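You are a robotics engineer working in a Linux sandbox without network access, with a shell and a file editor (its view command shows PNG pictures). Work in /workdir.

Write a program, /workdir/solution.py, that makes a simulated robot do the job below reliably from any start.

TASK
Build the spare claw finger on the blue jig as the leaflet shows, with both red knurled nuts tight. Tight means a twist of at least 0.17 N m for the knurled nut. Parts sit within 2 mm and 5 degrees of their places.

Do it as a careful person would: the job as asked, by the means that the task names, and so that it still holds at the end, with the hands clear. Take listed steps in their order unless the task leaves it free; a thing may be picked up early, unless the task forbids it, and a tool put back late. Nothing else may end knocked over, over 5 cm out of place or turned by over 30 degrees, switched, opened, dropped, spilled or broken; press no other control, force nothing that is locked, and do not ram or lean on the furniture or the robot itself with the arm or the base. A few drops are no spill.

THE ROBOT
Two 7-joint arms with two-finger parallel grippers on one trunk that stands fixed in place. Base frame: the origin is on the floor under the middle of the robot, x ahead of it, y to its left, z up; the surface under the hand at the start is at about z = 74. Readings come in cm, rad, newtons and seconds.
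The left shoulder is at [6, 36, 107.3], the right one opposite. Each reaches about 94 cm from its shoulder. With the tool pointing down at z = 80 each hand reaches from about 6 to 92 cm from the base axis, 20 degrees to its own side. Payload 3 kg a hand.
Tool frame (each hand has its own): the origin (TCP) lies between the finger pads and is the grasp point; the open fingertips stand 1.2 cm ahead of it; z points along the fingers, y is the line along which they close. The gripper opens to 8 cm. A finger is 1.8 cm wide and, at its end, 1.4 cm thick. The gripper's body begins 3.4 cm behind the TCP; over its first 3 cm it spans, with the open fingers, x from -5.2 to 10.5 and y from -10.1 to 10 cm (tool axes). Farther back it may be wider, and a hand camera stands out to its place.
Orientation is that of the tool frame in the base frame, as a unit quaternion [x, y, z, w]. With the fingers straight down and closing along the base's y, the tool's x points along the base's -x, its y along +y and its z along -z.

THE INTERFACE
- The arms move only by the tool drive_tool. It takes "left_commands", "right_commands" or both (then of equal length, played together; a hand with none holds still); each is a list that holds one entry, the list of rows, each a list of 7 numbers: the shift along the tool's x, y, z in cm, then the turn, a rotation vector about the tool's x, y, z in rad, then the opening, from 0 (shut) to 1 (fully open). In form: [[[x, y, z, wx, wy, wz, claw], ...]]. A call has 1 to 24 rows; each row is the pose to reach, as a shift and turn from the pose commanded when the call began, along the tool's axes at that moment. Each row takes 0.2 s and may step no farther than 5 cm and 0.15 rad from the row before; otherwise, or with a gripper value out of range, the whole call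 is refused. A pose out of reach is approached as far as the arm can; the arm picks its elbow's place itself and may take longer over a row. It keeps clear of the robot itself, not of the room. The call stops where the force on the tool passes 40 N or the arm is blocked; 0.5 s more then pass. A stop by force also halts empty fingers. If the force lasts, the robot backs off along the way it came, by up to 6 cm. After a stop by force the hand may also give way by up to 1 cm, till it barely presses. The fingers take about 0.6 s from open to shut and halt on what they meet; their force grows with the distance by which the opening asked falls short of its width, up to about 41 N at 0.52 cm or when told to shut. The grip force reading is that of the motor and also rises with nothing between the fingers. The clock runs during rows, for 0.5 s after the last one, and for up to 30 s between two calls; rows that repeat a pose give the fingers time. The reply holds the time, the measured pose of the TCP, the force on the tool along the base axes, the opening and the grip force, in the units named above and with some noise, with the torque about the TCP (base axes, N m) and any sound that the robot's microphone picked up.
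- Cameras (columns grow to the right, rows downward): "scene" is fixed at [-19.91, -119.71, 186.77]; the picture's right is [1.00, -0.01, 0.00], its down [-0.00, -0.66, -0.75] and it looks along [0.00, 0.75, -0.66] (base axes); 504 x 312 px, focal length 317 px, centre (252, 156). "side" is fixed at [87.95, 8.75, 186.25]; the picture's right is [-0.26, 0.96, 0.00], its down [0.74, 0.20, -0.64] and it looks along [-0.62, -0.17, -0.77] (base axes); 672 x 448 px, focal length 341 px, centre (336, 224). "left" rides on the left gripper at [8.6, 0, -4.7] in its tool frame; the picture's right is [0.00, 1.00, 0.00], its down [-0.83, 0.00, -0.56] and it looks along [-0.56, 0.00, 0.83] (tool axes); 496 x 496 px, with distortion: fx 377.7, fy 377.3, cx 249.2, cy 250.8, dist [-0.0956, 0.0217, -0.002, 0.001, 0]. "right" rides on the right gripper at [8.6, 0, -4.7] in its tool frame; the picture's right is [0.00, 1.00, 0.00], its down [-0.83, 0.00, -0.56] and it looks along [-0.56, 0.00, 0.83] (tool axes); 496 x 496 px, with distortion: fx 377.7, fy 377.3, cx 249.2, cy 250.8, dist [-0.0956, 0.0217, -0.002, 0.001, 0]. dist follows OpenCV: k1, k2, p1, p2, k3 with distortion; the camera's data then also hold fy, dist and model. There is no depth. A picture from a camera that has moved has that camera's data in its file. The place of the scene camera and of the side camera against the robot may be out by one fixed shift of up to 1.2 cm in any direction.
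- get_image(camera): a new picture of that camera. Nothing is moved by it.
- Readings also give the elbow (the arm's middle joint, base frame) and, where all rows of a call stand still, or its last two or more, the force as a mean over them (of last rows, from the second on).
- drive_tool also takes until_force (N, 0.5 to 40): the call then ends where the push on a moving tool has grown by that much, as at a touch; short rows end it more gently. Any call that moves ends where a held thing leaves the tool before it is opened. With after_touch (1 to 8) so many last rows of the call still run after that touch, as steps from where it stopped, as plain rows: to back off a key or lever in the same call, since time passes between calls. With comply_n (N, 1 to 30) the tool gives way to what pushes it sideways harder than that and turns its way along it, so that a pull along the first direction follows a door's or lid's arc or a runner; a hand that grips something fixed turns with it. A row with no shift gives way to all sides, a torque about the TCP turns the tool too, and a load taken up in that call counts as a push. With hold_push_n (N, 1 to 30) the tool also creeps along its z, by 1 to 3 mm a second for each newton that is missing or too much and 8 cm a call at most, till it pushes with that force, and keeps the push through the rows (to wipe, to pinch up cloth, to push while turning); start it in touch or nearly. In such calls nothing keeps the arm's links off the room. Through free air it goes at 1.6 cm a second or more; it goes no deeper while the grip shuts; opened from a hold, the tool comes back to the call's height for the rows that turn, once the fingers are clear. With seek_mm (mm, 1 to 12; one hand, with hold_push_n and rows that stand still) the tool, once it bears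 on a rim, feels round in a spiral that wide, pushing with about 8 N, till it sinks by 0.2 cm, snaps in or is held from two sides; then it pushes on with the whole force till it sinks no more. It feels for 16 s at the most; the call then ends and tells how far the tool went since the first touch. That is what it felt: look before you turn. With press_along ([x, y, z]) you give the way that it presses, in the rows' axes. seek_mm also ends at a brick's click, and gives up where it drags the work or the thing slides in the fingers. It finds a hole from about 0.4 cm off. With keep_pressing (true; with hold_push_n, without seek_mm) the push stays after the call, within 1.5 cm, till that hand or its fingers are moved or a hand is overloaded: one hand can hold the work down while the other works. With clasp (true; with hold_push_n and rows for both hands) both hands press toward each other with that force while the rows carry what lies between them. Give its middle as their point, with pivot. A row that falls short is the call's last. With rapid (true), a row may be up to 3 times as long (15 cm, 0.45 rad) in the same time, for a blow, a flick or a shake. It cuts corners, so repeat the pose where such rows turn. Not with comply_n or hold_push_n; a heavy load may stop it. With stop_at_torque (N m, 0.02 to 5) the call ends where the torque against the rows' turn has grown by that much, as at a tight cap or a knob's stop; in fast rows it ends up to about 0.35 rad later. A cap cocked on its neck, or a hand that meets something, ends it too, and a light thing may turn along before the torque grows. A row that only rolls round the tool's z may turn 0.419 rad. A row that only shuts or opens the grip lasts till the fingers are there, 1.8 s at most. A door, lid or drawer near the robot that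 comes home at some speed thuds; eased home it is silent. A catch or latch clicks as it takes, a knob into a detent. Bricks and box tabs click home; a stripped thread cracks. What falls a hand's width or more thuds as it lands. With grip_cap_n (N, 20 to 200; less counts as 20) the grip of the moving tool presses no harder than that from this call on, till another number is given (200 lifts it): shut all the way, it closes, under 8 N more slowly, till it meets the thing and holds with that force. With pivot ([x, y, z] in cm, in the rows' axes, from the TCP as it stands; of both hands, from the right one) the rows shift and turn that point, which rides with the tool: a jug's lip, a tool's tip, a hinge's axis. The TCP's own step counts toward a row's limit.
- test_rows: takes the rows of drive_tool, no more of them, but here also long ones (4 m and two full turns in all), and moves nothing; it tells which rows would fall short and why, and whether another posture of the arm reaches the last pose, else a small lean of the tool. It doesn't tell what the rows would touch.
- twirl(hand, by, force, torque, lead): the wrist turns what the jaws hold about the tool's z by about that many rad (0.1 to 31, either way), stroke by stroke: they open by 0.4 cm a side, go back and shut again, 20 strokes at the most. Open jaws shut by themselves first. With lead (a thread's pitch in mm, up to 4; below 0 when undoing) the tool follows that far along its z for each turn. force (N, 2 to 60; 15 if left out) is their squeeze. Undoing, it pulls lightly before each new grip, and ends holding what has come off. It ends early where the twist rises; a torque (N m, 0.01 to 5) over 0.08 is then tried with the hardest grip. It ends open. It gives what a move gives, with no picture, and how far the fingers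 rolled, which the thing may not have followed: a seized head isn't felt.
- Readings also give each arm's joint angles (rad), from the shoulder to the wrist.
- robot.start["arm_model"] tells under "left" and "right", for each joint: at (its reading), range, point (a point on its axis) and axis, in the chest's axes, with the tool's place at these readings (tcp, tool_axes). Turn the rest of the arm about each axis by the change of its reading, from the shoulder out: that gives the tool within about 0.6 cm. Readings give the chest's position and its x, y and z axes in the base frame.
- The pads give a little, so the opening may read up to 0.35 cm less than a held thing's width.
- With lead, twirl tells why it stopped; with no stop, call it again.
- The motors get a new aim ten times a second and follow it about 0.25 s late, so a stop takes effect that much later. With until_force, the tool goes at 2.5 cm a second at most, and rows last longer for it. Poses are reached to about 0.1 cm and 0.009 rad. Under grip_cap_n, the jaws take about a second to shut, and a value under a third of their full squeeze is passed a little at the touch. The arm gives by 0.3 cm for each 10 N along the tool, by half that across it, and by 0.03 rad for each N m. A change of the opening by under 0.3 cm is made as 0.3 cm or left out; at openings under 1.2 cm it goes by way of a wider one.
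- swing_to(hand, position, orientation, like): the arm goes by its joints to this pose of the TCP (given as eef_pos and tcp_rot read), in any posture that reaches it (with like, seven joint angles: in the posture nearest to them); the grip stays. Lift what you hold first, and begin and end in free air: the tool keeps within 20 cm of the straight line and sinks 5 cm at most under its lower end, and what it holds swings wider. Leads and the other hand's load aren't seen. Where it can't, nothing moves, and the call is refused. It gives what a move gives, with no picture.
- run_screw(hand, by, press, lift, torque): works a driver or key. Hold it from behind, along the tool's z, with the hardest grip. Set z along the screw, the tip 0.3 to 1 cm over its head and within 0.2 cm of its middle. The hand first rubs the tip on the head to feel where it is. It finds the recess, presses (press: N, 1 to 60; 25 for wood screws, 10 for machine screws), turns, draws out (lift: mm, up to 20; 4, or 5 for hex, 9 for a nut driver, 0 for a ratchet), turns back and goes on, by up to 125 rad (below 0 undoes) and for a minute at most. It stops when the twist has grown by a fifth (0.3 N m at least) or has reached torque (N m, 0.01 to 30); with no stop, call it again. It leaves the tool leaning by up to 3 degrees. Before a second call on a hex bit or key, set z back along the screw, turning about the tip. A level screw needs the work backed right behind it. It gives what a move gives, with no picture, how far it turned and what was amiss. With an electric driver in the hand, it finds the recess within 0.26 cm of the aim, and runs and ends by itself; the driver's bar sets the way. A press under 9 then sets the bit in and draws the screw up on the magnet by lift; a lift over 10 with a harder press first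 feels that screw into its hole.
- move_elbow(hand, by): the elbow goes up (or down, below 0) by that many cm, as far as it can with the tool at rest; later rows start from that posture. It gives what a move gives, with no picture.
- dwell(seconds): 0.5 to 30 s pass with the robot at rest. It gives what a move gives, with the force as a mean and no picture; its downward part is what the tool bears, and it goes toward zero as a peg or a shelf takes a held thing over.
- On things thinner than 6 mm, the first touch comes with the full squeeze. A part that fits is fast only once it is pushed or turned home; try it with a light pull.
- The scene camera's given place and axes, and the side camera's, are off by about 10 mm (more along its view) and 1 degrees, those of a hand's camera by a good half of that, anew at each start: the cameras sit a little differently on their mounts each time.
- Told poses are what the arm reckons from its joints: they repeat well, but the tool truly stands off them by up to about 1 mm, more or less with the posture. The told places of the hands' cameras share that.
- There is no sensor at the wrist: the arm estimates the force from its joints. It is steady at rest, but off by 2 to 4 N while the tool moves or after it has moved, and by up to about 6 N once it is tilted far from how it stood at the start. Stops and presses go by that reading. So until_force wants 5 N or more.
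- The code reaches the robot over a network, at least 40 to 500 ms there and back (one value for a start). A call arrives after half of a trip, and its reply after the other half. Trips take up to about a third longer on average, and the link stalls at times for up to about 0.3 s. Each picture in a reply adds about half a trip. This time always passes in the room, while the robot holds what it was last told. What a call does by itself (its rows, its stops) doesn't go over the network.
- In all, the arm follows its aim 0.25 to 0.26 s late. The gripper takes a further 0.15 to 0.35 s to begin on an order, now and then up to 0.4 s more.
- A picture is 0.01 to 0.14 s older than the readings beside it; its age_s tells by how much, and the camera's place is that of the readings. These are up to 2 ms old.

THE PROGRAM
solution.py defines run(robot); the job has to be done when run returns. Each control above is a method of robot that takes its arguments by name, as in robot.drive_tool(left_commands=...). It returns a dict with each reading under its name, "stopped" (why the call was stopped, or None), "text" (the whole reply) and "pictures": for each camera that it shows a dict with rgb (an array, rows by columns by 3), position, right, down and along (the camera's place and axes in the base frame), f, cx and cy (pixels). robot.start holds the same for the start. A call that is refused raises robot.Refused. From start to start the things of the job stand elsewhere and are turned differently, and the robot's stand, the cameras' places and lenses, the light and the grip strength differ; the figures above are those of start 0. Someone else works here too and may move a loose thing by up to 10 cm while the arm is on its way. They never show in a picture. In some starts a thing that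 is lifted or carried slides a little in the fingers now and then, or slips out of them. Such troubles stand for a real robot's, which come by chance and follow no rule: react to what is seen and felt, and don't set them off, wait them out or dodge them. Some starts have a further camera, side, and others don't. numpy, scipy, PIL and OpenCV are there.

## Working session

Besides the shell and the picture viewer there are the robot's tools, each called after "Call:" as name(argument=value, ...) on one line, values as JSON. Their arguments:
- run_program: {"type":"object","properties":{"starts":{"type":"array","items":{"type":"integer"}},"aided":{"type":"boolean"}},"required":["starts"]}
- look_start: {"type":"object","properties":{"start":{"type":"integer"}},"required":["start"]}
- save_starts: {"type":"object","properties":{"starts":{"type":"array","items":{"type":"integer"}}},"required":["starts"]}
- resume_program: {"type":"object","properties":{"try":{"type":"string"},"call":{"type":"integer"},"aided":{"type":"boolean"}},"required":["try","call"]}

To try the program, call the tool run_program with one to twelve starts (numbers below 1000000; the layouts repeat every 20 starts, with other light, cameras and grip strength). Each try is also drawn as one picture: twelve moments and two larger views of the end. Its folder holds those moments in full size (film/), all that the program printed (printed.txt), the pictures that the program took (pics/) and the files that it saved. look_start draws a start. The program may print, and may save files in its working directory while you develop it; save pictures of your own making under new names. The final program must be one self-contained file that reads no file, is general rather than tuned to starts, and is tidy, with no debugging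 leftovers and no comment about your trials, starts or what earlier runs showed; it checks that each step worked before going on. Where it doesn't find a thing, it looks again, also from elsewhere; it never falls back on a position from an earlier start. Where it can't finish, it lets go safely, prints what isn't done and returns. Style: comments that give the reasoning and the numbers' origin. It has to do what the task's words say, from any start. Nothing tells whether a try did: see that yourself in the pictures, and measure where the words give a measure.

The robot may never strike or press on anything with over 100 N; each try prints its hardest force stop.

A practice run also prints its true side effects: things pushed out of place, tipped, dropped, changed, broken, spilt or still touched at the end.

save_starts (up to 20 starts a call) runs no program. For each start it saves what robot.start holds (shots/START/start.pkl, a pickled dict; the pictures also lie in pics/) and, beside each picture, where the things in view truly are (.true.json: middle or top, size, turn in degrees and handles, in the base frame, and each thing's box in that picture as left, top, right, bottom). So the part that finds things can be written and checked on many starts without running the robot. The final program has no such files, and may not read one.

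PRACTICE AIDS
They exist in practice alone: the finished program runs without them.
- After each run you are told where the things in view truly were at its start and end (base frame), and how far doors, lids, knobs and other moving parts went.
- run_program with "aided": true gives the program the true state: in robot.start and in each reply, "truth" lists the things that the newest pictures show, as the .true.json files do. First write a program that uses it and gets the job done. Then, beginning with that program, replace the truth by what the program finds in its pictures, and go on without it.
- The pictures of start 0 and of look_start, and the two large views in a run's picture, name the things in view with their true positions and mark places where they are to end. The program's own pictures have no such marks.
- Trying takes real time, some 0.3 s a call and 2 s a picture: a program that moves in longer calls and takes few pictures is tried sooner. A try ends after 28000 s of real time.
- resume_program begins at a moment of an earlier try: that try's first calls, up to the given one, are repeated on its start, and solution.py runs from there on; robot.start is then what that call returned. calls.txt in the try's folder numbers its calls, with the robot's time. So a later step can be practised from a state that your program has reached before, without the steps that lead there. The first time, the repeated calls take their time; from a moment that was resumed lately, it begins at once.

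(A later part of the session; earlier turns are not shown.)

```bash
cd /workdir/runs; tail -qn1 022*/log.txt | tr '\n' ';'; echo; awk '$1>395 && $1<640' 022_start36/log.txt | cut -c1-190
```

```text
cpu 1 MB 87;cpu 61 MB 198;cpu 35 MB 200;cpu 35 MB 198;cpu 78 MB 196;cpu 62 MB 198;cpu 58 MB 202;cpu 44 MB 198;
 404.1 locate: bushing 0.88 [58.22 -5.68 74.85] z[-0.01  1.    0.  ] x0 | TRUE [-0.02 -0.02 -0.05] y-180 t90
 404.1 grip: pass it over 2.90 [58.23 -6.78 75.44] z[-0.  0. -1.] x-90 
 409.9 last look: 0.87 [ 0.01 -0.    0.  ] 
 414.9 at grip: 0.03 [-0.02  0.03 -0.  ] 
 420.1 inspect: bushing [0.72 0.73 0.74] [-1.07 -0.    0.59] [ 0.  0. -0.] [-0.  0.  0.] | TRUE [-0.    0.02  0.06] y145 t44
 427.6 hand over: 0.09 1.33 45.35 [-0.    0.71  0.71] 
 438.0 inspect: bushing [0.88 0.89 0.9 ] [ 0.04 -0.    1.37] [0. 0. 0.] [ 0. -0. -0.] | TRUE [ 0.09 -0.08  0.09] y44 t1
 443.0 put down: [   0. -180.] [ 0.07 -0.01  0.02] 
 445.2 == call 342 done [0, 1, 2, 3, 4, 5]
 462.5 locate: bushing 0.85 [41.58  4.99 75.35] z[0. 0. 1.] x3 | TRUE [0.02 0.01 0.05] y45 t0
 462.5 grip: build it in 2.90 [41.58  4.99 75.95] z[-0. -0. -1.] x-2 
 464.8 last look: 0.89 [-0.01  0.    0.  ] 
 468.9 at grip: 0.05 [ 0.    0.04 -0.03] 
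 473.5 inspect: bushing [0.88 0.91 0.92] [-0.01  0.    0.56] [-0. -0. -0.] [-0.  0. -0.] | TRUE [ 0.01 -0.02 -0.07] y47 t0
 473.5 jig: [-0.01 -0.03] 0.04 False 
 479.1 touch: [ 0.04 -0.02 -0.03] [ 0.4 -1.2  2.2] 
 487.2 jig: [-0.03  0.03] 0.01 False 
 487.2 sits: bushing 0.84 [ 0.02 -0.03  0.06] 2.67 | TRUE [ 0.01 -0.09  0.  ] y47 t0
 487.2 == call 376 done [0, 1, 2, 3, 4, 5, 6]
 492.6 plate: 0.93 [43.56 30.71 76.54] z[ 0. -0.  1.] x2 
 494.2 plate: 0.93 [43.58 30.73 76.54] z[ 0. -0.  1.] x2 
 499.3 at grip: 0.02 [-0.01  0.01 -0.02] 
 504.3 inspect: plate [0.43] [ 0.56 -1.25 -0.1 ] [-0.02  0.08  0.21] [0.32 0.81 0.12] | TRUE [ 0.14 -0.08  0.09] y-90 t0
 510.6 touch: [ 0.09 -0.05 -0.1 ] [0.9 0.8 2.2] 
 517.8 jig: [0.01 0.01] 0.09 False 
 517.8 sits: plate 0.80 [ 0.04 -0.    0.01] 0.77 | TRUE [-0.03  0.05 -0.  ] y-90 t0
 517.8 == call 406 done [0, 1, 2, 3, 4, 5, 6, 7]
 530.5 locate: nut 0.91 [43.   -8.9  75.83] z[-0.  0.  1.] x0 | TRUE [-0.    0.   -0.03] y-166 t0
 530.5 grip: build it in 3.60 [43.   -8.9  76.63] z[ 0. -0. -1.] x0 
 534.1 last look: 0.84 [-0.02  0.    0.  ] 
 539.8 at grip: 0.06 [ 0.04 -0.04  0.02] 
 544.6 inspect: nut [0.89 0.92 0.94] [-0.04 -0.    0.82] [ 0.    0.   -0.06] [ 0. -0.  0.] | TRUE [ 0.06  0.02 -0.06] y-136 t0
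 544.6 jig: [ 0.03 -0.02] -0.04 False 
 550.4 touch: [-0.05  0.02  0.04] [-0.8 -0.3  1.8] 
 554.7 roll: 4.50 4.50 False [0.05 0.   1.25] [0.  1.7 3.2] [0.17, -0.27, 0.08] 2.20 
 565.2 roll: 4.50 4.50 False [ 0.06 -0.01  1.2 ] [-0.2 -0.6  1.5] [0.16, 0.05, 0.01] 2.23 
 573.5 roll: 4.50 4.50 False [ 0.03 -0.03  1.17] [-0.5 -0.8 -0.3] [0.2, 0.1, 0.1] 2.23 
 583.6 roll: 4.50 2.42 True [-0.08  0.01  1.09] [-0.4 -1.2  0. ] [0.1, -0.12, 0.08] 2.24 
 590.2 roll: 1.00 0.28 True [-0.07  0.02  1.13] [-1.2  0.2 -0.3] [0.0, -0.25, 0.22] 2.23 
 592.2 roll: 0.70 0.69 False [-0.04  0.04  1.12] [ 0.1 -0.1 -1.2] [0.18, -0.1, 0.12] 2.23 
 592.2 tight after: 16.19 
 600.5 jig: [0.02 0.  ] -0.00 False 
 600.5 sits: nut 0.93 [0.02 0.02 0.34] 1.76 | TRUE [0.03 0.01 0.36] y-1 t0
 600.5 Setback: the nut does not sit in its place
 600.5 == call 464 done [0, 1, 2, 3, 4, 5, 6, 7]
 611.5 locate: nut 0.87 [54.31 -0.6  80.29] z[-0.  0.  1.] x1 | TRUE [-0.01 -0.    0.01] y-1 t0
 611.5 grip: build it in 3.60 [54.31 -0.6  81.09] z[ 0. -0. -1.] x-5 
 614.2 last look: 0.89 [-0. -0.  0.] 
 618.4 at grip: 0.06 [0.02 0.05 0.01] 
 623.2 inspect: nut [0.76 0.76 0.77] [-0.01  0.    0.81] [0. 0. 0.] [ 0. -0. -0.] | TRUE [-0.01 -0.07  0.02] y34 t0
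 623.2 Setback: the jig is no longer where it was
 623.2 == call 483 done [0, 1, 2, 3, 4, 5, 6, 7]
 625.3 inspect: nut [0.76 0.76 0.77] [-0.01  0.    0.81] [ 0. -0.  0.] [-0. -0.  0.] | TRUE [-0.   -0.03  0.04] y6 t4
 627.2    !! ['stops so far: 1, the hardest at 46 N', 'stopped in row 4 (right hand): the force on the tool passed its limit at 46 N (the readings are from after the stop); the commanded pos
 627.2 Setback: the right hand did not get where it was sent
 627.2 == call 487 done [0, 1, 2, 3, 4, 5, 6, 7]
 630.2 inspect: nut [0.56 0.6  0.6 ] [-0.01  0.    0.81] [-0.    0.   -0.14] [ 0. -0. -0.] | TRUE [ 0.06 -0.03 -0.4 ] y7 t3
 632.1    !! ['stops so far: 2, the hardest at 46 N', 'stopped in row 4 (right hand): the force on the tool passed its limit at 46 N (the readings are from after the stop); the commanded pos
 632.1 Setback: the right hand did not get where it was sent
 632.1 == call 492 done [0, 1, 2, 3, 4, 5, 6, 7]
 634.9 inspect: nut [0.6  0.77 0.76] [-0.01  0.    0.68] [ 0.    0.   -0.27] [-0.  0.  0.] | TRUE [ 0.04 -0.03 -0.29] y7 t4
 636.7    !! ['stops so far: 3, the hardest at 50 N', 'stopped in row 4 (right hand): the force on the tool passed its limit at 50 N (the readings are from after the stop); the commanded pos
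 636.7 Setback: the right hand did not get where it was sent
 636.7 == call 497 done [0, 1, 2, 3, 4, 5, 6, 7]
 639.5 inspect: nut [0.78 0.79 0.79] [-0.01  0.    0.4 ] [-0.  0. -0.] [0. 0. 0.] | TRUE [-0.   -0.03  0.05] y7 t4
```

```bash
cd /workdir/runs; for s in 28 26 29; do echo == $s; grep -B1 -A0 "roll:\|tight after\|sits: nut" 022_start$s/log.txt | grep -v "^--\|jig:" | cut -c1-120; done
```

```text
== 28
 584.0 touch: [ 0.02  0.06 -0.02] [0.2 0.8 5.8] 
 588.6 roll: 4.50 4.50 False [ 0.03 -0.02  1.23] [-0.6 -1.1  4.9] [0.09, -0.3, 0.08] 2.24 
 599.9 roll: 4.50 4.50 False [-0.01  0.02  1.28] [-0.7  0.3  0.9] [0.06, -0.14, 0.19] 2.20 
 609.0 roll: 4.50 4.51 False [-0.04  0.04  1.26] [-0.7  1.1 -0.7] [-0.04, 0.05, -0.09] 2.24 
 619.1 roll: 4.50 4.50 False [ 0.03 -0.    1.13] [-0.6 -1.4  0. ] [-0.15, -0.1, 0.1] 2.24 
 630.8 roll: 4.50 1.74 True [-0.06  0.05  1.04] [-0.9 -1.2  0.1] [0.05, -0.18, 0.15] 2.20 
 639.7 roll: 1.00 0.17 True [-0.03 -0.02  1.06] [-0.3 -1.6  0.8] [0.05, -0.25, 0.03] 2.24 
 641.9 roll: 0.70 0.70 False [ 0.01 -0.    1.05] [-0.4 -0.2 -0.4] [0.04, 0.09, 0.22] 2.24 
 641.9 tight after: 19.92 
 651.9 sits: nut 0.92 [-0.    0.03  0.23] 2.90 | TRUE [-0.03  0.03  0.26] y-124 t0
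 794.7 touch: [-0.02  0.12 -0.04] [-0.5 -0.7  0.6] 
 799.4 roll: 4.50 4.50 False [-0.03 -0.02  1.23] [-0.5 -1.4  4.5] [-0.19, 0.01, 0.19] 2.22 
 810.7 roll: 4.50 4.50 False [-0.01 -0.07  1.26] [-1.5 -2.7  0.7] [-0.19, -0.06, 0.09] 2.24 
 823.6 roll: 4.50 4.49 False [-0.09  0.03  1.16] [-0.3 -0.8  0.8] [-0.24, 0.02, 0.29] 2.20 
 835.5 roll: 4.50 4.50 False [ 0.03 -0.09  1.11] [-2.3 -2.9 -1.1] [-0.06, -0.13, 0.19] 2.24 
 847.6 roll: 4.50 4.51 False [-0.07 -0.06  0.97] [-1.5 -1.  -0.7] [0.04, -0.03, -0.01] 2.24 
 857.3 roll: 4.50 4.49 False [-0.08 -0.04  0.95] [-0.2 -0.7 -0.7] [-0.12, -0.09, 0.31] 2.22 
 867.8 roll: 4.50 4.51 False [-0.03 -0.02  0.88] [-2.6  1.6 -0.5] [-0.1, -0.19, 0.14] 2.22 
 880.5 roll: 4.50 4.50 False [-0.05  0.01  0.84] [-2.5 -0.4  0.3] [-0.29, 0.02, 0.24] 2.22 
 892.7 roll: 4.50 2.87 True [-0.08  0.01  0.81] [-1.5 -0.9 -0.5] [-0.07, 0.08, 0.12] 2.20 
 901.4 roll: 1.00 0.04 True [-0.07  0.03  0.76] [-1.4  0.6 -0.1] [-0.04, -0.14, 0.23] 2.24 
 903.7 roll: 0.70 0.70 False [-0.08  0.08  0.77] [ 0.4 -0.3  0.6] [-0.11, 0.09, 0.09] 2.24 
 903.7 tight after: 38.91 
 913.8 sits: nut 0.90 [ 0.02  0.03 -0.02] 1.97 | TRUE [ 0.    0.04 -0.06] y152 t0
== 26
 891.4 touch: [ 0.02 -0.01 -0.01] [-0.4  0.   0.4] 
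 896.1 roll: 4.50 4.50 False [0.07 0.03 1.26] [-1.8 -0.2  7.5] [-0.06, -0.21, 0.0] 2.21 
 907.0 roll: 4.50 2.45 True [0.04 0.05 1.27] [ 0.3 -0.6 -0.7] [0.0, -0.08, 0.1] 2.18 
 917.9 roll: 1.00 0.99 False [-0.04 -0.03  1.2 ] [-0.6  0.2  0.8] [0.01, -0.17, 0.07] 2.24 
 927.7 roll: 4.50 4.50 False [ 0.04 -0.01  1.13] [-0.1  4.   1.4] [0.05, -0.3, 0.01] 2.24 
 938.4 roll: 4.50 4.50 False [0.02 0.02 1.11] [-0.2  1.4 -0.9] [0.17, -0.29, 0.06] 2.21 
 949.6 roll: 4.50 4.50 False [0.02 0.08 0.97] [0.4 1.7 0.2] [0.18, -0.34, 0.02] 2.24 
 960.6 roll: 4.50 4.50 False [0.02 0.04 0.91] [ 0.7  1.6 -0.1] [0.23, -0.25, -0.01] 2.24 
 971.5 roll: 4.50 4.50 False [0.02 0.03 0.91] [-0.1  2.3 -0.9] [0.18, -0.31, -0.12] 2.21 
 983.0 roll: 4.50 4.50 False [-0.01  0.07  0.86] [0.7 3.  0.3] [0.11, -0.29, -0.11] 2.21 
 995.6 roll: 4.50 4.17 True [ 0.03 -0.01  0.89] [-0.2  0.2 -1.4] [0.11, -0.16, -0.1] 2.24 
1005.7 roll: 1.00 0.21 True [-0.02  0.01  0.8 ] [-1.2  0.6 -1.6] [0.13, -0.18, -0.04] 2.21 
1007.8 roll: 0.70 0.70 False [-0.02  0.04  0.8 ] [ 0.7 -0.4 -0.2] [0.0, -0.15, 0.02] 2.24 
1007.8 tight after: 39.32 
1017.0 sits: nut 0.90 [0.03 0.   0.02] 1.90 | TRUE [ 0.05  0.02 -0.05] y-109 t0
1049.3 touch: [ 0.01  0.02 -0.02] [-1.3  0.3 -0.4] 
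1053.8 roll: 4.50 4.50 False [0.04 0.07 1.3 ] [-0.4  2.1  5.9] [0.16, -0.24, 0.01] 2.21 
1066.0 roll: 4.50 4.50 False [0.02 0.06 1.23] [ 0.1 -0.1 -1. ] [0.12, -0.26, -0.14] 2.21 
1077.4 roll: 4.50 4.50 False [0.02 0.06 1.15] [0.2 0.5 0.9] [0.31, -0.26, 0.05] 2.21 
1087.9 roll: 4.50 4.50 False [0.01 0.05 1.06] [-0.8  1.4 -0.5] [0.08, -0.21, 0.05] 2.21 
1100.2 roll: 4.50 4.50 False [-0.03  0.01  0.98] [0.1 2.2 0.6] [0.29, -0.33, -0.05] 2.24 
1111.0 roll: 4.50 4.50 False [0.03 0.06 0.95] [ 1.   1.7 -0.1] [0.24, -0.06, -0.03] 2.21 
1121.4 roll: 4.50 4.50 False [-0.02  0.04  0.91] [ 1.   2.4 -1.9] [0.24, -0.19, -0.01] 2.21 
1130.6 roll: 4.50 4.50 False [-0.04  0.08  0.9 ] [0.8 1.1 0.5] [0.09, -0.1, -0.07] 2.21 
1142.3 roll: 4.50 3.46 True [0.01 0.07 0.82] [-1.   0.9  0.5] [-0.06, -0.09, -0.03] 2.21 
1151.0 roll: 1.00 0.09 True [0.03 0.02 0.77] [-1.8  0.1  0.1] [0.05, -0.17, -0.11] 2.21 
1153.1 roll: 0.70 0.69 False [0.01 0.05 0.77] [-1.9 -0.8 -0.8] [0.17, -0.31, 0.01] 2.24 
1153.1 tight after: 39.57 
1162.3 sits: nut 0.89 [0.02 0.02 0.01] 1.24 | TRUE [ 0.04  0.03 -0.06] y-93 t0
== 29
 540.7 touch: [0.08 0.01 0.01] [ 0.4 -0.3 -0.1] 
 545.1 roll: 4.50 4.50 False [0.06 0.01 1.21] [-0.3 -3.2  6.1] [0.02, 0.14, -0.04] 2.18 
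 556.2 roll: 4.50 4.50 False [ 0.04 -0.04  1.23] [-0.3 -0.1  0.3] [0.15, -0.01, -0.02] 2.26 
 566.6 roll: 4.50 4.50 False [-0.01 -0.01  1.1 ] [ 0.3 -1.3 -1.1] [0.12, 0.18, -0.03] 2.22 
 578.0 roll: 4.50 4.51 False [-0.01 -0.03  1.07] [-0.4 -2.7 -2. ] [0.07, -0.11, 0.07] 2.22 
 591.6 roll: 4.50 4.50 False [0.   0.01 1.03] [-0.3 -0.3 -1.1] [0.15, 0.06, -0.07] 2.22 
 603.9 roll: 4.50 4.50 False [ 0.04 -0.02  0.96] [-0.1 -0.2 -0.7] [0.25, -0.01, -0.16] 2.18 
 617.7 roll: 4.50 4.50 False [ 0.01 -0.03  0.89] [ 0.  -0.1 -1. ] [0.09, 0.11, -0.03] 2.22 
 630.2 roll: 4.50 4.50 False [0.06 0.01 0.78] [-0.2 -0.6 -0.5] [0.07, -0.04, -0.14] 2.22 
 641.9 roll: 4.50 2.87 True [0.04 0.01 0.76] [ 0.2 -0.6 -1.2] [0.09, 0.09, -0.03] 2.22 
 655.0 roll: 1.00 1.00 False [ 0.01 -0.01  0.79] [ 0.2 -0.5 -0.7] [0.04, -0.03, 0.0] 2.22 
 661.4 roll: 4.50 0.24 True [-0.01 -0.    0.79] [ 0.9 -0.9 -0.7] [0.16, 0.0, -0.16] 2.22 
 667.3 roll: 1.00 0.05 True [-0.02 -0.01  0.79] [-0.4  0.5 -2.1] [-0.05, -0.05, -0.28] 2.22 
 669.3 roll: 0.70 0.69 False [-0.01  0.01  0.78] [-0.3 -0.4 -1.6] [0.09, -0.03, 0.08] 2.18 
 669.3 tight after: 40.17 
 678.4 sits: nut 0.87 [ 0.01 -0.   -0.03] 0.88 | TRUE [ 0.03 -0.03 -0.03] y-179 t0
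 754.2 touch: [ 0.05  0.04 -0.04] [-2.1 -1.2  4.1] 
 758.8 roll: 4.50 4.50 False [ 0.05 -0.01  1.15] [-1.5 -1.9  6. ] [-0.02, -0.01, -0.11] 2.22 
 771.1 roll: 4.50 4.50 False [ 0.02 -0.03  1.26] [ 0.5  0.8 -0.8] [0.01, 0.08, -0.12] 2.22 
 782.1 roll: 4.50 4.50 False [-0.04  0.02  1.16] [ 0.9 -1.5 -1.1] [-0.06, 0.02, -0.05] 2.22 
 793.0 roll: 4.50 4.50 False [-0.01  0.    1.03] [ 0.8 -1.9 -0.3] [0.06, -0.1, -0.02] 2.18 
 803.4 roll: 4.50 4.50 False [0.02 0.03 0.97] [-0.5 -2.3 -1.8] [0.01, 0.23, -0.14] 2.22 
 813.2 roll: 4.50 4.50 False [-0.   -0.08  0.92] [ 2.7  1.9 -1.1] [0.22, 0.17, -0.14] 2.22 
 825.6 roll: 4.50 4.51 False [-0.03 -0.02  0.8 ] [ 0.5 -0.2 -1. ] [0.11, 0.02, -0.1] 2.26 
 838.0 roll: 4.50 4.50 False [-0.02  0.02  0.81] [ 0.6 -0.6 -1.7] [0.07, 0.06, -0.07] 2.18 
 850.5 roll: 4.50 3.88 True [ 0.08 -0.02  0.78] [ 0.  -0.1 -1.1] [0.17, -0.03, -0.16] 2.22 
 859.3 roll: 1.00 0.18 True [ 0.01 -0.02  0.81] [-1.1  0.3 -1.2] [0.16, -0.02, -0.13] 2.22 
 861.4 roll: 0.70 0.69 False [ 0.02 -0.02  0.79] [-0.5 -1.  -1.1] [0.24, -0.02, 0.02] 2.22 
 861.4 tight after: 40.07 
 869.6 sits: nut 0.87 [-0.02  0.02 -0.03] 1.37 | TRUE [ 0.03 -0.03 -0.05] y14 t0
```

```bash
cd /workdir; ls; ls src dev; wc -l src/*; ls runs | tail -20
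```

```text
dev
dump.py
mont.py
pics
runs
shots
solution.py
src
start0
dev:
acc.pkl
base0.py
base1.py
big.pkl
bigba.py
bigba2.py
build.sh
cal.pkl
col.py
collect1.py
crops.py
data.py
dbg.py
debug_tail.py
grey.py
maps.py
meas.py
meas2.py
mont.py
o1
o2
obs.pkl
shape.py
sol.py
sol_debug.py
t1.py
t2.py
t3.py
tcal.py
tfit.py
tgrip.py
tlog.py
tplate.py
truth.py
tsurvey.py
tsurvey2.py
vis0.py
zoomk.py

src:
a_head.py
b_view.py
c_maps.py
d_jig.py
e_parts.py
f_scene.py
g_arm.py
h_grip.py
i_job.py
   92 src/a_head.py
   77 src/b_view.py
  121 src/c_maps.py
  203 src/d_jig.py
  157 src/e_parts.py
  132 src/f_scene.py
  207 src/g_arm.py
   99 src/h_grip.py
  641 src/i_job.py
 1729 total
015_start35
016_start36
016_start37
016_start38
016_start39
017_start36
018_start26
018_start33
018_start36
019_start36
020_start36
021_start36
022_start23
022_start26
022_start28
022_start29
022_start32
022_start33
022_start34
022_start36
```

```bash
cd /workdir/src; cat a_head.py b_view.py c_maps.py d_jig.py
```

```text
from collections import Counter, namedtuple
from itertools import product

import cv2
import numpy as np
from scipy.spatial.transform import Rotation

# ---------------------------------------------------------------------------
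# Geometry. Lengths are in cm, angles in rad. A pose is (position, rotation).
# ---------------------------------------------------------------------------
UP = np.array([0.0, 0.0, 1.0])
DOWN = np.diag([-1.0, 1.0, -1.0])  # the tool with its fingers straight down
TABLE = 74.0

# A hand camera's nominal place in its tool frame (columns: right, down, along).
CAMERA_AT = np.array([8.6, 0.0, -4.73])
CAMERA_AXES = np.array([[0, 1, 0], [-0.827, 0, -0.562], [-0.562, 0, 0.827]]).T

# The jig, measured in hand-camera pictures. Its frame lies on the table under
# its middle, with y along its length. Outlines run clockwise seen from above.
JIG_TOP = 1.0
JIG_BLUE = np.array([(-4.485, -10.98), (-4.485, 10.98), (4.485, 10.98), (4.485, -10.98)])
JIG_YELLOW = np.array([
    (-3.33, -7.293), (-2.956, -5.584), (0.192, -5.584), (0.007, 4.307),
    (-3.63, 7.527), (-3.176, 10.0), (-1.124, 10.234), (2.62, 6.495),
    (2.406, 4.416), (2.41, -8.271), (1.497, -9.414), (0.141, -9.412)])
POST_TOP = 2.4
SOCKETS = np.array([(0.8, -7.6), (1.0, 5.7)])
ROLLER_POST, BUSHING_POST = np.array([(-1.6, -6.9), (-1.8, 8.5)])

# A plate, in the frame that the jig has when the plate lies on it, with z = 0 on its upper face.
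PLATE = np.array([
    (-3.1, -7.2), (-2.8, -5.8), (0.4, -5.8), (0.2, 4.4), (-3.4, 7.6), (-3.0, 9.8),
    (-1.2, 10.0), (2.4, 6.4), (2.2, 4.4), (2.2, -8.2), (1.4, -9.2), (0.2, -9.2)])
PLATE_THICK = 0.4


def box(x0, x1, y0, y1):
    return np.array([(x0, y0), (x0, y1), (x1, y1), (x1, y0)], float)


# The board on and round which the small parts lie, with its two pale blocks and two pegs.
BOARD, BOARD_TOP = box(-9.1, 9.1, -9.1, 9.1), 1.1
BLOCKS, BLOCK_TOP = [box(-1.7, 1.7, -2.7, 8.3), box(4.3, 7.3, -2.7, 8.3)], 1.7
PEGS, PEG_TOP = np.array([(0, -5.6), (5.8, -5.6)]), 2.3


def turn(vector):
    return Rotation.from_rotvec(vector).as_matrix()


def turn_vector(rotation):
    return Rotation.from_matrix(rotation).as_rotvec()


def yawed(angle):
    return turn(UP * angle)


def unit(vector):
    return vector / (np.linalg.norm(vector, axis=-1, keepdims=True) + 1e-12)


def lifted(xy, z):
    xy = np.asarray(xy, float)
    return np.concatenate([xy, np.full(xy.shape[:-1] + (1,), z)], -1)


def placed(pose, points):
    """Points given in the pose's frame, in the frame that the pose is given in."""
    return np.asarray(points) @ pose[1].T + pose[0]


def local(pose, points):
    return (np.asarray(points) - pose[0]) @ pose[1]


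def nudged(pose, step):
    """The pose after a shift (step[:3]) and a turn (step[3:]) in its own axes."""
    return pose[0] + pose[1] @ step[:3], pose[1] @ turn(step[3:6])


def rim(polygon, z, spacing=0.3):
    """Points along a clockwise polygon, clear of its corners, and their outward normals."""
    points, normals = [], []
    for a, b in zip(polygon, np.roll(polygon, -1, 0)):
        length = np.linalg.norm(b - a)
        along = (b - a) / length
        for s in np.linspace(0.25, length - 0.25, max(2, int(length / spacing))):
            points.append(a + s * along)
            normals.append((-along[1], along[0]))
    return lifted(points, z), lifted(normals, 0)


# ---------------------------------------------------------------------------
# Pictures
# ---------------------------------------------------------------------------
class View:
    """A hand-camera picture with the pose of the camera and of the tool."""

    def __init__(self, picture, mount, opening):
        self.rgb = picture["rgb"].astype(np.float32)
        self.focal = np.array([picture["f"], picture.get("fy", picture["f"])])
        self.centre = np.array([picture["cx"], picture["cy"]])
        self.dist = np.array(picture.get("dist", np.zeros(5)), float)
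        axes = np.array([picture["right"], picture["down"], picture["along"]]).T
        self.told = np.array(picture["position"], float), turn(turn_vector(axes))
        tool_axes = self.told[1] @ turn(turn_vector(CAMERA_AXES)).T
        self.tool = self.told[0] - tool_axes @ CAMERA_AT, tool_axes
        self.pose = nudged(self.told, mount)
        self.opening = opening
        self.maps = {}

    def project(self, points, pose=None):
        q = local(pose or self.pose, points)
        depth = np.maximum(q[..., 2], 0.1)
        x, y = q[..., 0] / depth, q[..., 1] / depth
        k1, k2, p1, p2 = self.dist[:4]
        r2 = np.minimum(x * x + y * y, 2)  # the lens model holds only near the picture
        radial = 1 + k1 * r2 + k2 * r2 * r2
        bent = np.stack([x * radial + 2 * p1 * x * y + p2 * (r2 + 2 * x * x),
                         y * radial + 2 * p2 * x * y + p1 * (r2 + 2 * y * y)], -1)
        return bent * self.focal + self.centre

    def rays(self, pixels):
        """Unit directions, in the base frame, in which these pixels look."""
        xy = ((np.asarray(pixels, float) - self.centre) / self.focal).reshape(-1, 1, 2)
        xy = cv2.undistortPoints(xy, np.eye(3), self.dist).reshape(-1, 2)
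        return unit(lifted(xy, 1) @ self.pose[1].T)

    def on_plane(self, pixels, z):
        rays = self.rays(pixels)
        return self.pose[0] + rays * ((z - self.pose[0][2]) / np.minimum(rays[:, 2:], -0.02))

    def __getitem__(self, name):
        if name not in self.maps:
            self.maps[name] = MAPS[name](self).astype(np.float32)
        return self.maps[name]


def sample(image, pixels, outside=None):
    """Bilinear samples of an image at an array of pixel places."""
    grid = np.asarray(pixels, np.float32)
    if grid.size == 0:
        return np.zeros(grid.shape[:-1])
    flat = grid.reshape(-1, grid.shape[-2], 2)
    border = cv2.BORDER_REPLICATE if outside is None else cv2.BORDER_CONSTANT
    values = cv2.remap(image, flat, None, cv2.INTER_LINEAR, borderMode=border, borderValue=outside or 0)
    return values.reshape(grid.shape[:-1] + image.shape[2:])


def trace(view, name, points, normals, reach, least, along=None):
    """Where the map `name` falls off fastest near a model's edge points.

    Returns which points have such an edge, its pixels and its normals in the picture.
    """
    pixels = view.project(points)
    tangent = view.project(points + 0.01 * (np.cross(UP, normals) if along is None else along)) - pixels
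    across = unit(tangent[:, ::-1] * (1, -1))
    across *= np.sign(((view.project(points + 0.01 * normals) - pixels) * across).sum(1))[:, None]
    steps = np.arange(-reach - 2, reach + 2.1, 0.5)
    line = pixels[:, None] + across[:, None] * steps[:, None]
    profile = sample(view[name], line)
    fall, steps = profile[:, :-2] - profile[:, 2:], steps[1:-1]
    best = fall[:, 3:-3].argmax(1) + 3
    height = fall[np.arange(len(fall)), best]
    weight = np.clip(fall - 0.25 * height[:, None], 0, None) * (abs(steps - steps[best, None]) <= 2)
    found = pixels + across * ((weight @ steps) / (weight.sum(1) + 1e-9))[:, None]
    return (height > least) & (sample(view["clear"], found, 0) > 0.99), found, across


def finger_pieces(opening):
    """Corners of the convex pieces of both fingers in the tool frame.

    The pad is 1.8 wide, 1.4 thick at its end and rounded there; behind it the
    finger slants outward to the gripper's body.
    """
    tip = [(0.5, 0, 1.4, 1.2), (0.9, 0, 1.4, 0.8), (0.9, 0, 1.6, -0.7)]
    shank = [(0.95, 0.9, 1.8, -0.7), (1.05, 1.3, 2.7, -3.0), (1.05, 1.3, 2.7, -3.6)]
    return [np.array([(sx * x, side * (opening / 2 + y), z)
                      for x, inner, outer, z in piece for y in (inner, outer) for sx in (-1, 1)])
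            for side in (-1, 1) for piece in (tip, shank)]


def clear_map(view, margin=3):
    """1 where the picture shows the room, 0 at its border and on the own fingers."""
    clear = np.zeros(view.rgb.shape[:2], np.uint8)
    clear[3:-3, 3:-3] = 1
    for piece in finger_pieces(view.opening):
        hull = cv2.convexHull(view.project(placed(view.tool, piece)).round().astype(np.int32))
        cv2.fillConvexPoly(clear, hull, 0)
        cv2.polylines(clear, [hull], True, 0, 2 * margin)
    return clear


def blue_map(view):
    red, _, blue = view.rgb.transpose(2, 0, 1)
    return blue - red


def yellow_map(view):
    red, green, blue = view.rgb.transpose(2, 0, 1)
    return (red + green) / 2 - blue


def jig_map(view):
    """+1 on the jig's blue, -1 on its yellow, 0 elsewhere."""
    red, green, blue = cv2.blur(view.rgb, (3, 3)).transpose(2, 0, 1) + 4
    return 1.0 * ((blue > 1.3 * red) & (blue > 1.1 * green)) - ((blue < 0.4 * green) & (green > 0.7 * red))


def ramp(values, low, high):
    return np.clip((values - low) / (high - low), 0, 1)


def tone_map(view):
    """Per pixel: greyness, hue and brightness.

    Table and boards are all of wood, whose blue-to-red ratio lies on one line
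    over brightness. Greyness is the height above that line, so it does not
    depend on the light or the camera's cast. Hue is 0 for red, 1 for yellow.
    """
    red, green, blue = cv2.GaussianBlur(view.rgb, (0, 0), 0.6).transpose(2, 0, 1) + 6
    ratio, hue = blue / red, (green - blue) / np.maximum(red - blue, 4)
    wood = (view["clear"] > 0) & (ratio > 0.25) & (ratio < 0.8) & (hue > 0.35) & (red > 50)
    # Two made-up points on the usual line keep the fit sound where little wood shows.
    line = np.polyfit(np.r_[red[wood][::7], [60, 220] * 50], np.r_[ratio[wood][::7], [0.42, 0.66] * 50], 1)
    return np.dstack([ratio - np.polyval(line, red), hue, np.maximum(red - 0.6 * blue, 0.45 * blue)])


def vivid_map(low, high):
    def vivid(view):
        grey, hue, bright = view["tone"].transpose(2, 0, 1)
        return (ramp(grey, -0.08, -0.2) * ramp(hue, low - 0.04, low + 0.04)
                * ramp(hue, high + 0.04, high - 0.04) * ramp(bright, 22, 38))
    return vivid


def nut_map(view):
    """Red, but for the bore: a spot much darker than the red that encloses it."""
    red = vivid_map(-0.3, 0.16)(view)
    bright = red * view["tone"][..., 2]
    around = cv2.morphologyEx(bright, cv2.MORPH_CLOSE, cv2.getStructuringElement(cv2.MORPH_ELLIPSE, (25, 25)))
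    return red * ramp(view["tone"][..., 2] / (around + 1), 0.5, 0.7)


def near_blue(view, size):
    return cv2.dilate(np.uint8((view["tone"][..., 0] > 0.9) & (view["tone"][..., 2] > 25)), np.ones((size, size))) > 0


def brass_map(view):
    """Glints, and yellow that may be the jig's, tell nothing."""
    grey, hue, _ = view["tone"].transpose(2, 0, 1)
    unsure = (near_blue(view, 61) & (hue > 0.75) & (grey < 0)) | ((view.rgb[..., 1] > 240) & (hue > 0.75))
    return np.where(unsure, np.nan, vivid_map(0.33, 1.0)(view))


def steel_map(view):
    grey, _, bright = view["tone"].transpose(2, 0, 1)
    # Where the jig's blue blurs into wood or yellow, a grey seam arises.
    seam = near_blue(view, 7) & (grey < 0.9)
    return np.where(seam, np.nan, ramp(grey, 0.05, 0.2) * ramp(bright, 18, 28) * (grey < 0.9))


def dark_map(view):
    grey, _, bright = view["tone"].transpose(2, 0, 1)
    return ramp(bright - 60 * np.clip(grey, 0, 0.35), 36, 18)


def brown_map(view):
    """1 on wood that is redder than the table, -1 on other wood."""
    hue, wood = view["tone"][..., 1], 1 - view["foreign"]
    table = np.percentile(hue[wood > 0], 70) if wood.any() else 0
    return wood * (2 * ramp(table - hue, 0.05, 0.15) - 1)


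def plate_map(view):
    grey, _, bright = view["tone"].transpose(2, 0, 1)
    return 100 * ramp(grey, 0.02, 0.3) * ramp(grey, 0.9, 0.6) * ramp(bright, 20, 45)


def foreign_map(view):
    """1 on all that is not wood."""
    return abs(view["tone"][..., 0]) > 0.12


MAPS = {"clear": clear_map, "blue": blue_map, "yellow": yellow_map, "jig": jig_map, "tone": tone_map,
        "brown": brown_map, "light": lambda view: view.rgb[..., 1], "plate": plate_map, "foreign": foreign_map,
        "bolt": steel_map, "spacer": dark_map, "nut": nut_map,
        "roller": vivid_map(0.1, 0.45), "bushing": brass_map}


# ---------------------------------------------------------------------------
# Flat things: a search over the whole plane, then a fit to their edges
# ---------------------------------------------------------------------------
def summed(views, name, grid):
    """A map's sum over the views at these points, and the number of views that show each."""
    total, count = 0, 0
    for view in views:
        pixels = view.project(grid)
        seen = sample(view["clear"], pixels, 0) * (local(view.pose, grid)[..., 2] > 1)
        total, count = total + seen * sample(view[name], pixels), count + seen
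    return total, count


def from_above(views, name, middle, half, z, cell):
    """The mean of a map over the views, on a level square at height z; rows run along x."""
    ticks = np.arange(-half, half + cell / 2, cell)
    grid = lifted(np.stack(np.meshgrid(ticks, ticks, indexing="ij"), -1) + middle[:2], z)
    total, count = summed(views, name, grid)
    return (np.zeros(grid.shape[:2]) + total / (count + 1e-3)).astype(np.float32), grid


def match(plan, grid, layers, yaws, count=1):
    """The best level poses of a pattern of (polygon, value) layers in a plan.

    Returns (score, pose) pairs; the score is 1 where the plan equals the pattern.
    """
    cell = grid[1, 0, 0] - grid[0, 0, 0]
    half = int(max(np.linalg.norm(polygon, axis=1).max() for polygon, _ in layers) / cell) + 2
    scores = []
    for yaw in yaws:
        pattern = np.zeros((2 * half + 1,) * 2, np.float32)
        for polygon, value in layers:
            corners = (polygon @ yawed(yaw)[:2, :2].T / cell + half)[:, ::-1]
            cv2.fillPoly(pattern, [(corners * 16).round().astype(np.int32)], value, shift=4)
        scores.append(cv2.filter2D(plan, -1, pattern / (pattern ** 2).sum(), borderType=cv2.BORDER_CONSTANT))
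    scores, found = np.array(scores), []
    for _ in range(count):
        k, i, j = np.unravel_index(scores.argmax(), scores.shape)
        found.append((float(scores[k, i, j]), (grid[i, j].copy(), yawed(yaws[k]))))
        scores[:, np.linalg.norm(grid - grid[i, j], axis=-1) < 3.5] = -1
    return found


def find_jig(view, middle, half, yaws):
    """The jig's rough pose from one picture, or None."""
    plan, grid = from_above([view], "jig", middle, half, TABLE + JIG_TOP, 0.4)
    score, (at, axes) = match(plan, grid, [(JIG_BLUE, 1), (JIG_YELLOW, -1)], yaws)[0]
    return (at - UP * JIG_TOP, axes) if score > 0.5 else None


def jig_edges(view, jig, reach, covered=False):
    """The jig's edges in a picture: (points in the jig's frame, pixels, normals in the picture).

    Of the blue slab only the upper edges that face away are sharp outlines.
    `covered` leaves out the yellow outline, for when a plate lies over it.
    """
    eye = local(jig, view.pose[0])
    points, normals = rim(JIG_BLUE, JIG_TOP - 0.06)
    away = ((eye - points) * normals).sum(1) < -0.5
    outlines = [("blue", points[away], normals[away])]
    if not covered:
        points, normals = rim(JIG_YELLOW, JIG_TOP + 0.06)
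        free = np.ones(len(points), bool)
        for height in np.linspace(0, POST_TOP - JIG_TOP, 5):
            passing = points + (eye - points) * height / (eye[2] - JIG_TOP)
            for post in (*SOCKETS, ROLLER_POST, BUSHING_POST):
                free &= np.linalg.norm(passing[:, :2] - post, axis=1) > 1.2
        outlines.append(("yellow", points[free], normals[free]))
    found = []
    for name, points, normals in outlines:
        ok, pixels, across = trace(view, name, placed(jig, points), normals @ jig[1].T, reach, 8)
        found.append((points[ok], pixels[ok], across[ok]))
    return [np.concatenate(column) for column in zip(*found)]


def edge_gaps(view, camera, thing, edges):
    points, pixels, across = edges
    return ((view.project(placed(thing, points), camera) - pixels) * across).sum(1)


def solve(gaps, spread, scales, start=0):
    """The step that closes the gaps best, each of its numbers held to its expected spread.

    One Gauss-Newton round is made for each of `scales`; gaps far above it barely count.
    """
    spread = np.asarray(spread, float)
    x, one = start / spread, np.eye(len(spread))
    for scale in scales:
        gap = gaps(x * spread)
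        slope = np.stack([(gaps((x + 0.004 * e) * spread) - gap) / 0.004 for e in one])
        weighted = slope / (scale ** 2 + gap ** 2)
        x -= np.linalg.solve(weighted @ slope.T + one, weighted @ gap + x)
    return x * spread


def calibrate(views, jig):
    """The true mount of a hand camera and the jig's pose, from pictures of the jig.

    Each picture is first fitted alone. The mount and the jig then have to
    explain all fits, each up to the arm's own error of 0.5 mm and 1.5 mrad.
    """
    fits = []
    for view in views:
        seen = find_jig(view, jig[0], 14, [turn_vector(jig[1])[2] + d for d in (-0.04, 0, 0.04)])
        if seen is None:
            continue
        for reach in (14, 8, 4, 2):
            edges = jig_edges(view, seen, reach)
            seen = nudged(seen, solve(lambda x: edge_gaps(view, view.pose, nudged(seen, x), edges),
                                      [1, 1, 1, 0.02, 0.02, 0.02], [reach / 2, reach / 6]))
        if np.sum(abs(edge_gaps(view, view.pose, seen, edges)) < 0.7) > 80:
            fits.append((view, seen, edges))
    if len(fits) < 3:
        return None

    def gaps(x):
        thing = nudged(jig, x[6:12])
        return np.concatenate([edge_gaps(view, nudged(nudged(view.told, x[:6]), own), thing, edges)
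                               for (view, _, edges), own in zip(fits, x[12:].reshape(-1, 6))])

    spread = np.r_[0.5, 0.5, 0.8, [0.006] * 3, 2, 2, 0.03, 0.0005, 0.0005, 0.05,
                   ([0.02] * 3 + [0.0007] * 3) * len(fits)]
    x = solve(gaps, spread, [20, 5, 1, 0.4, 0.4])
    return x[:6], nudged(jig, x[6:12])


def track_jig(views, jig, covered):
    """The jig's pose after it may have slid a little on the table, or None if its edges are not near."""
    for reach in (12, 5, 2):
        edges = [jig_edges(view, jig, reach, covered) for view in views]

        def gaps(x):
            return np.concatenate([edge_gaps(view, view.pose, nudged(jig, x), found)
                                   for view, found in zip(views, edges)])

        step = solve(gaps, [0.2, 0.2, 1e-4, 1e-5, 1e-5, 0.01], [reach / 2, reach / 5])
        met, jig = np.sum(abs(gaps(step)) < 1), nudged(jig, step)
    return jig if met > 25 else None


def fit_edges(views, name, outline, pose, spread, reaches, swell=0.0):
    """(share of the visible outline that is met, pose) of a flat thing with this rim.

    `swell` is how many pixels too large the map shows it.
    """
    points, normals = outline
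    for reach in reaches:
        edges = []
        for view in views:
            ok, pixels, across = trace(view, name, placed(pose, points), normals @ pose[1].T, reach, 12)
            edges.append((points[ok], pixels[ok] - swell * across[ok], across[ok]))

        def gaps(x):
            return np.concatenate([edge_gaps(view, view.pose, nudged(pose, x), found)
                                   for view, found in zip(views, edges)])

        step = solve(gaps, spread, [reach / 2, reach / 5])
        met, pose = np.sum(abs(gaps(step)) < 1), nudged(pose, step)
    return met / (sum(sample(view["clear"], view.project(placed(pose, points)), 0).sum() for view in views) + 10), pose


def fit_board(views, pose, reaches):
    """The edges of the pale blocks are the board's sharpest."""
    outline = [np.concatenate(column) for column in zip(*(rim(block, BLOCK_TOP) for block in BLOCKS))]
    return fit_edges(views, "light", outline, pose, [0.5, 0.5, 1e-4, 1e-5, 1e-5, 0.05], reaches)


def find_board(views, middle):
    """The pose of the small parts' board, or None."""
    plan, grid = from_above(views, "brown", middle, 26, TABLE + BLOCK_TOP, 0.4)
    layers = [(BOARD * 1.17, -1), (BOARD, 1)] + [(block, -1) for block in BLOCKS]
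    _, (at, axes) = match(plan, grid, layers, np.radians(np.arange(0, 360, 3)))[0]
    share, pose = fit_board(views, (at - UP * BLOCK_TOP, axes), (8, 4, 2))
    return pose if share > 0.35 else None


def fit_plate(views, pose, spread=(1, 1, 1, 0.05, 0.05, 0.1), reaches=(12, 6, 3, 2)):
    return fit_edges(views, "plate", rim(PLATE, -0.06), pose, spread, reaches, 0.9)


def levelled(views, pose):
    """A plate that leans by under 3 degrees lies level."""
    if pose[1][2, 2] < np.cos(np.radians(3)):
        return pose
    level = pose[0], yawed(np.arctan2(pose[1][1, 0], pose[1][0, 0]))
    return fit_plate(views, level, (1, 1, 1, 1e-5, 1e-5, 0.1), (4, 2))[1]


def find_plates(views, middle, half):
    """The poses of the plates near `middle`: on their rails, on a board or on the table."""
    found = []
    for z in (TABLE + 2.5, TABLE + 1):
        plan, grid = from_above(views, "plate", middle, half, z, 0.3)
        # What is grey all round the outline, such as the leaflet, scores nothing.
        layers = [(box(-4.5, 3.5, -10, 11), -0.4), (PLATE, 1)]
        for score, pose in match(plan, grid, layers, np.radians(np.arange(0, 360, 4)), 3):
            if score > 15:
                share, pose = fit_plate(views, pose)
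                if share > 0.45 and all(np.linalg.norm(pose[0] - other[0]) > 1 for other in found):
                    found.append(pose)
    return found
```

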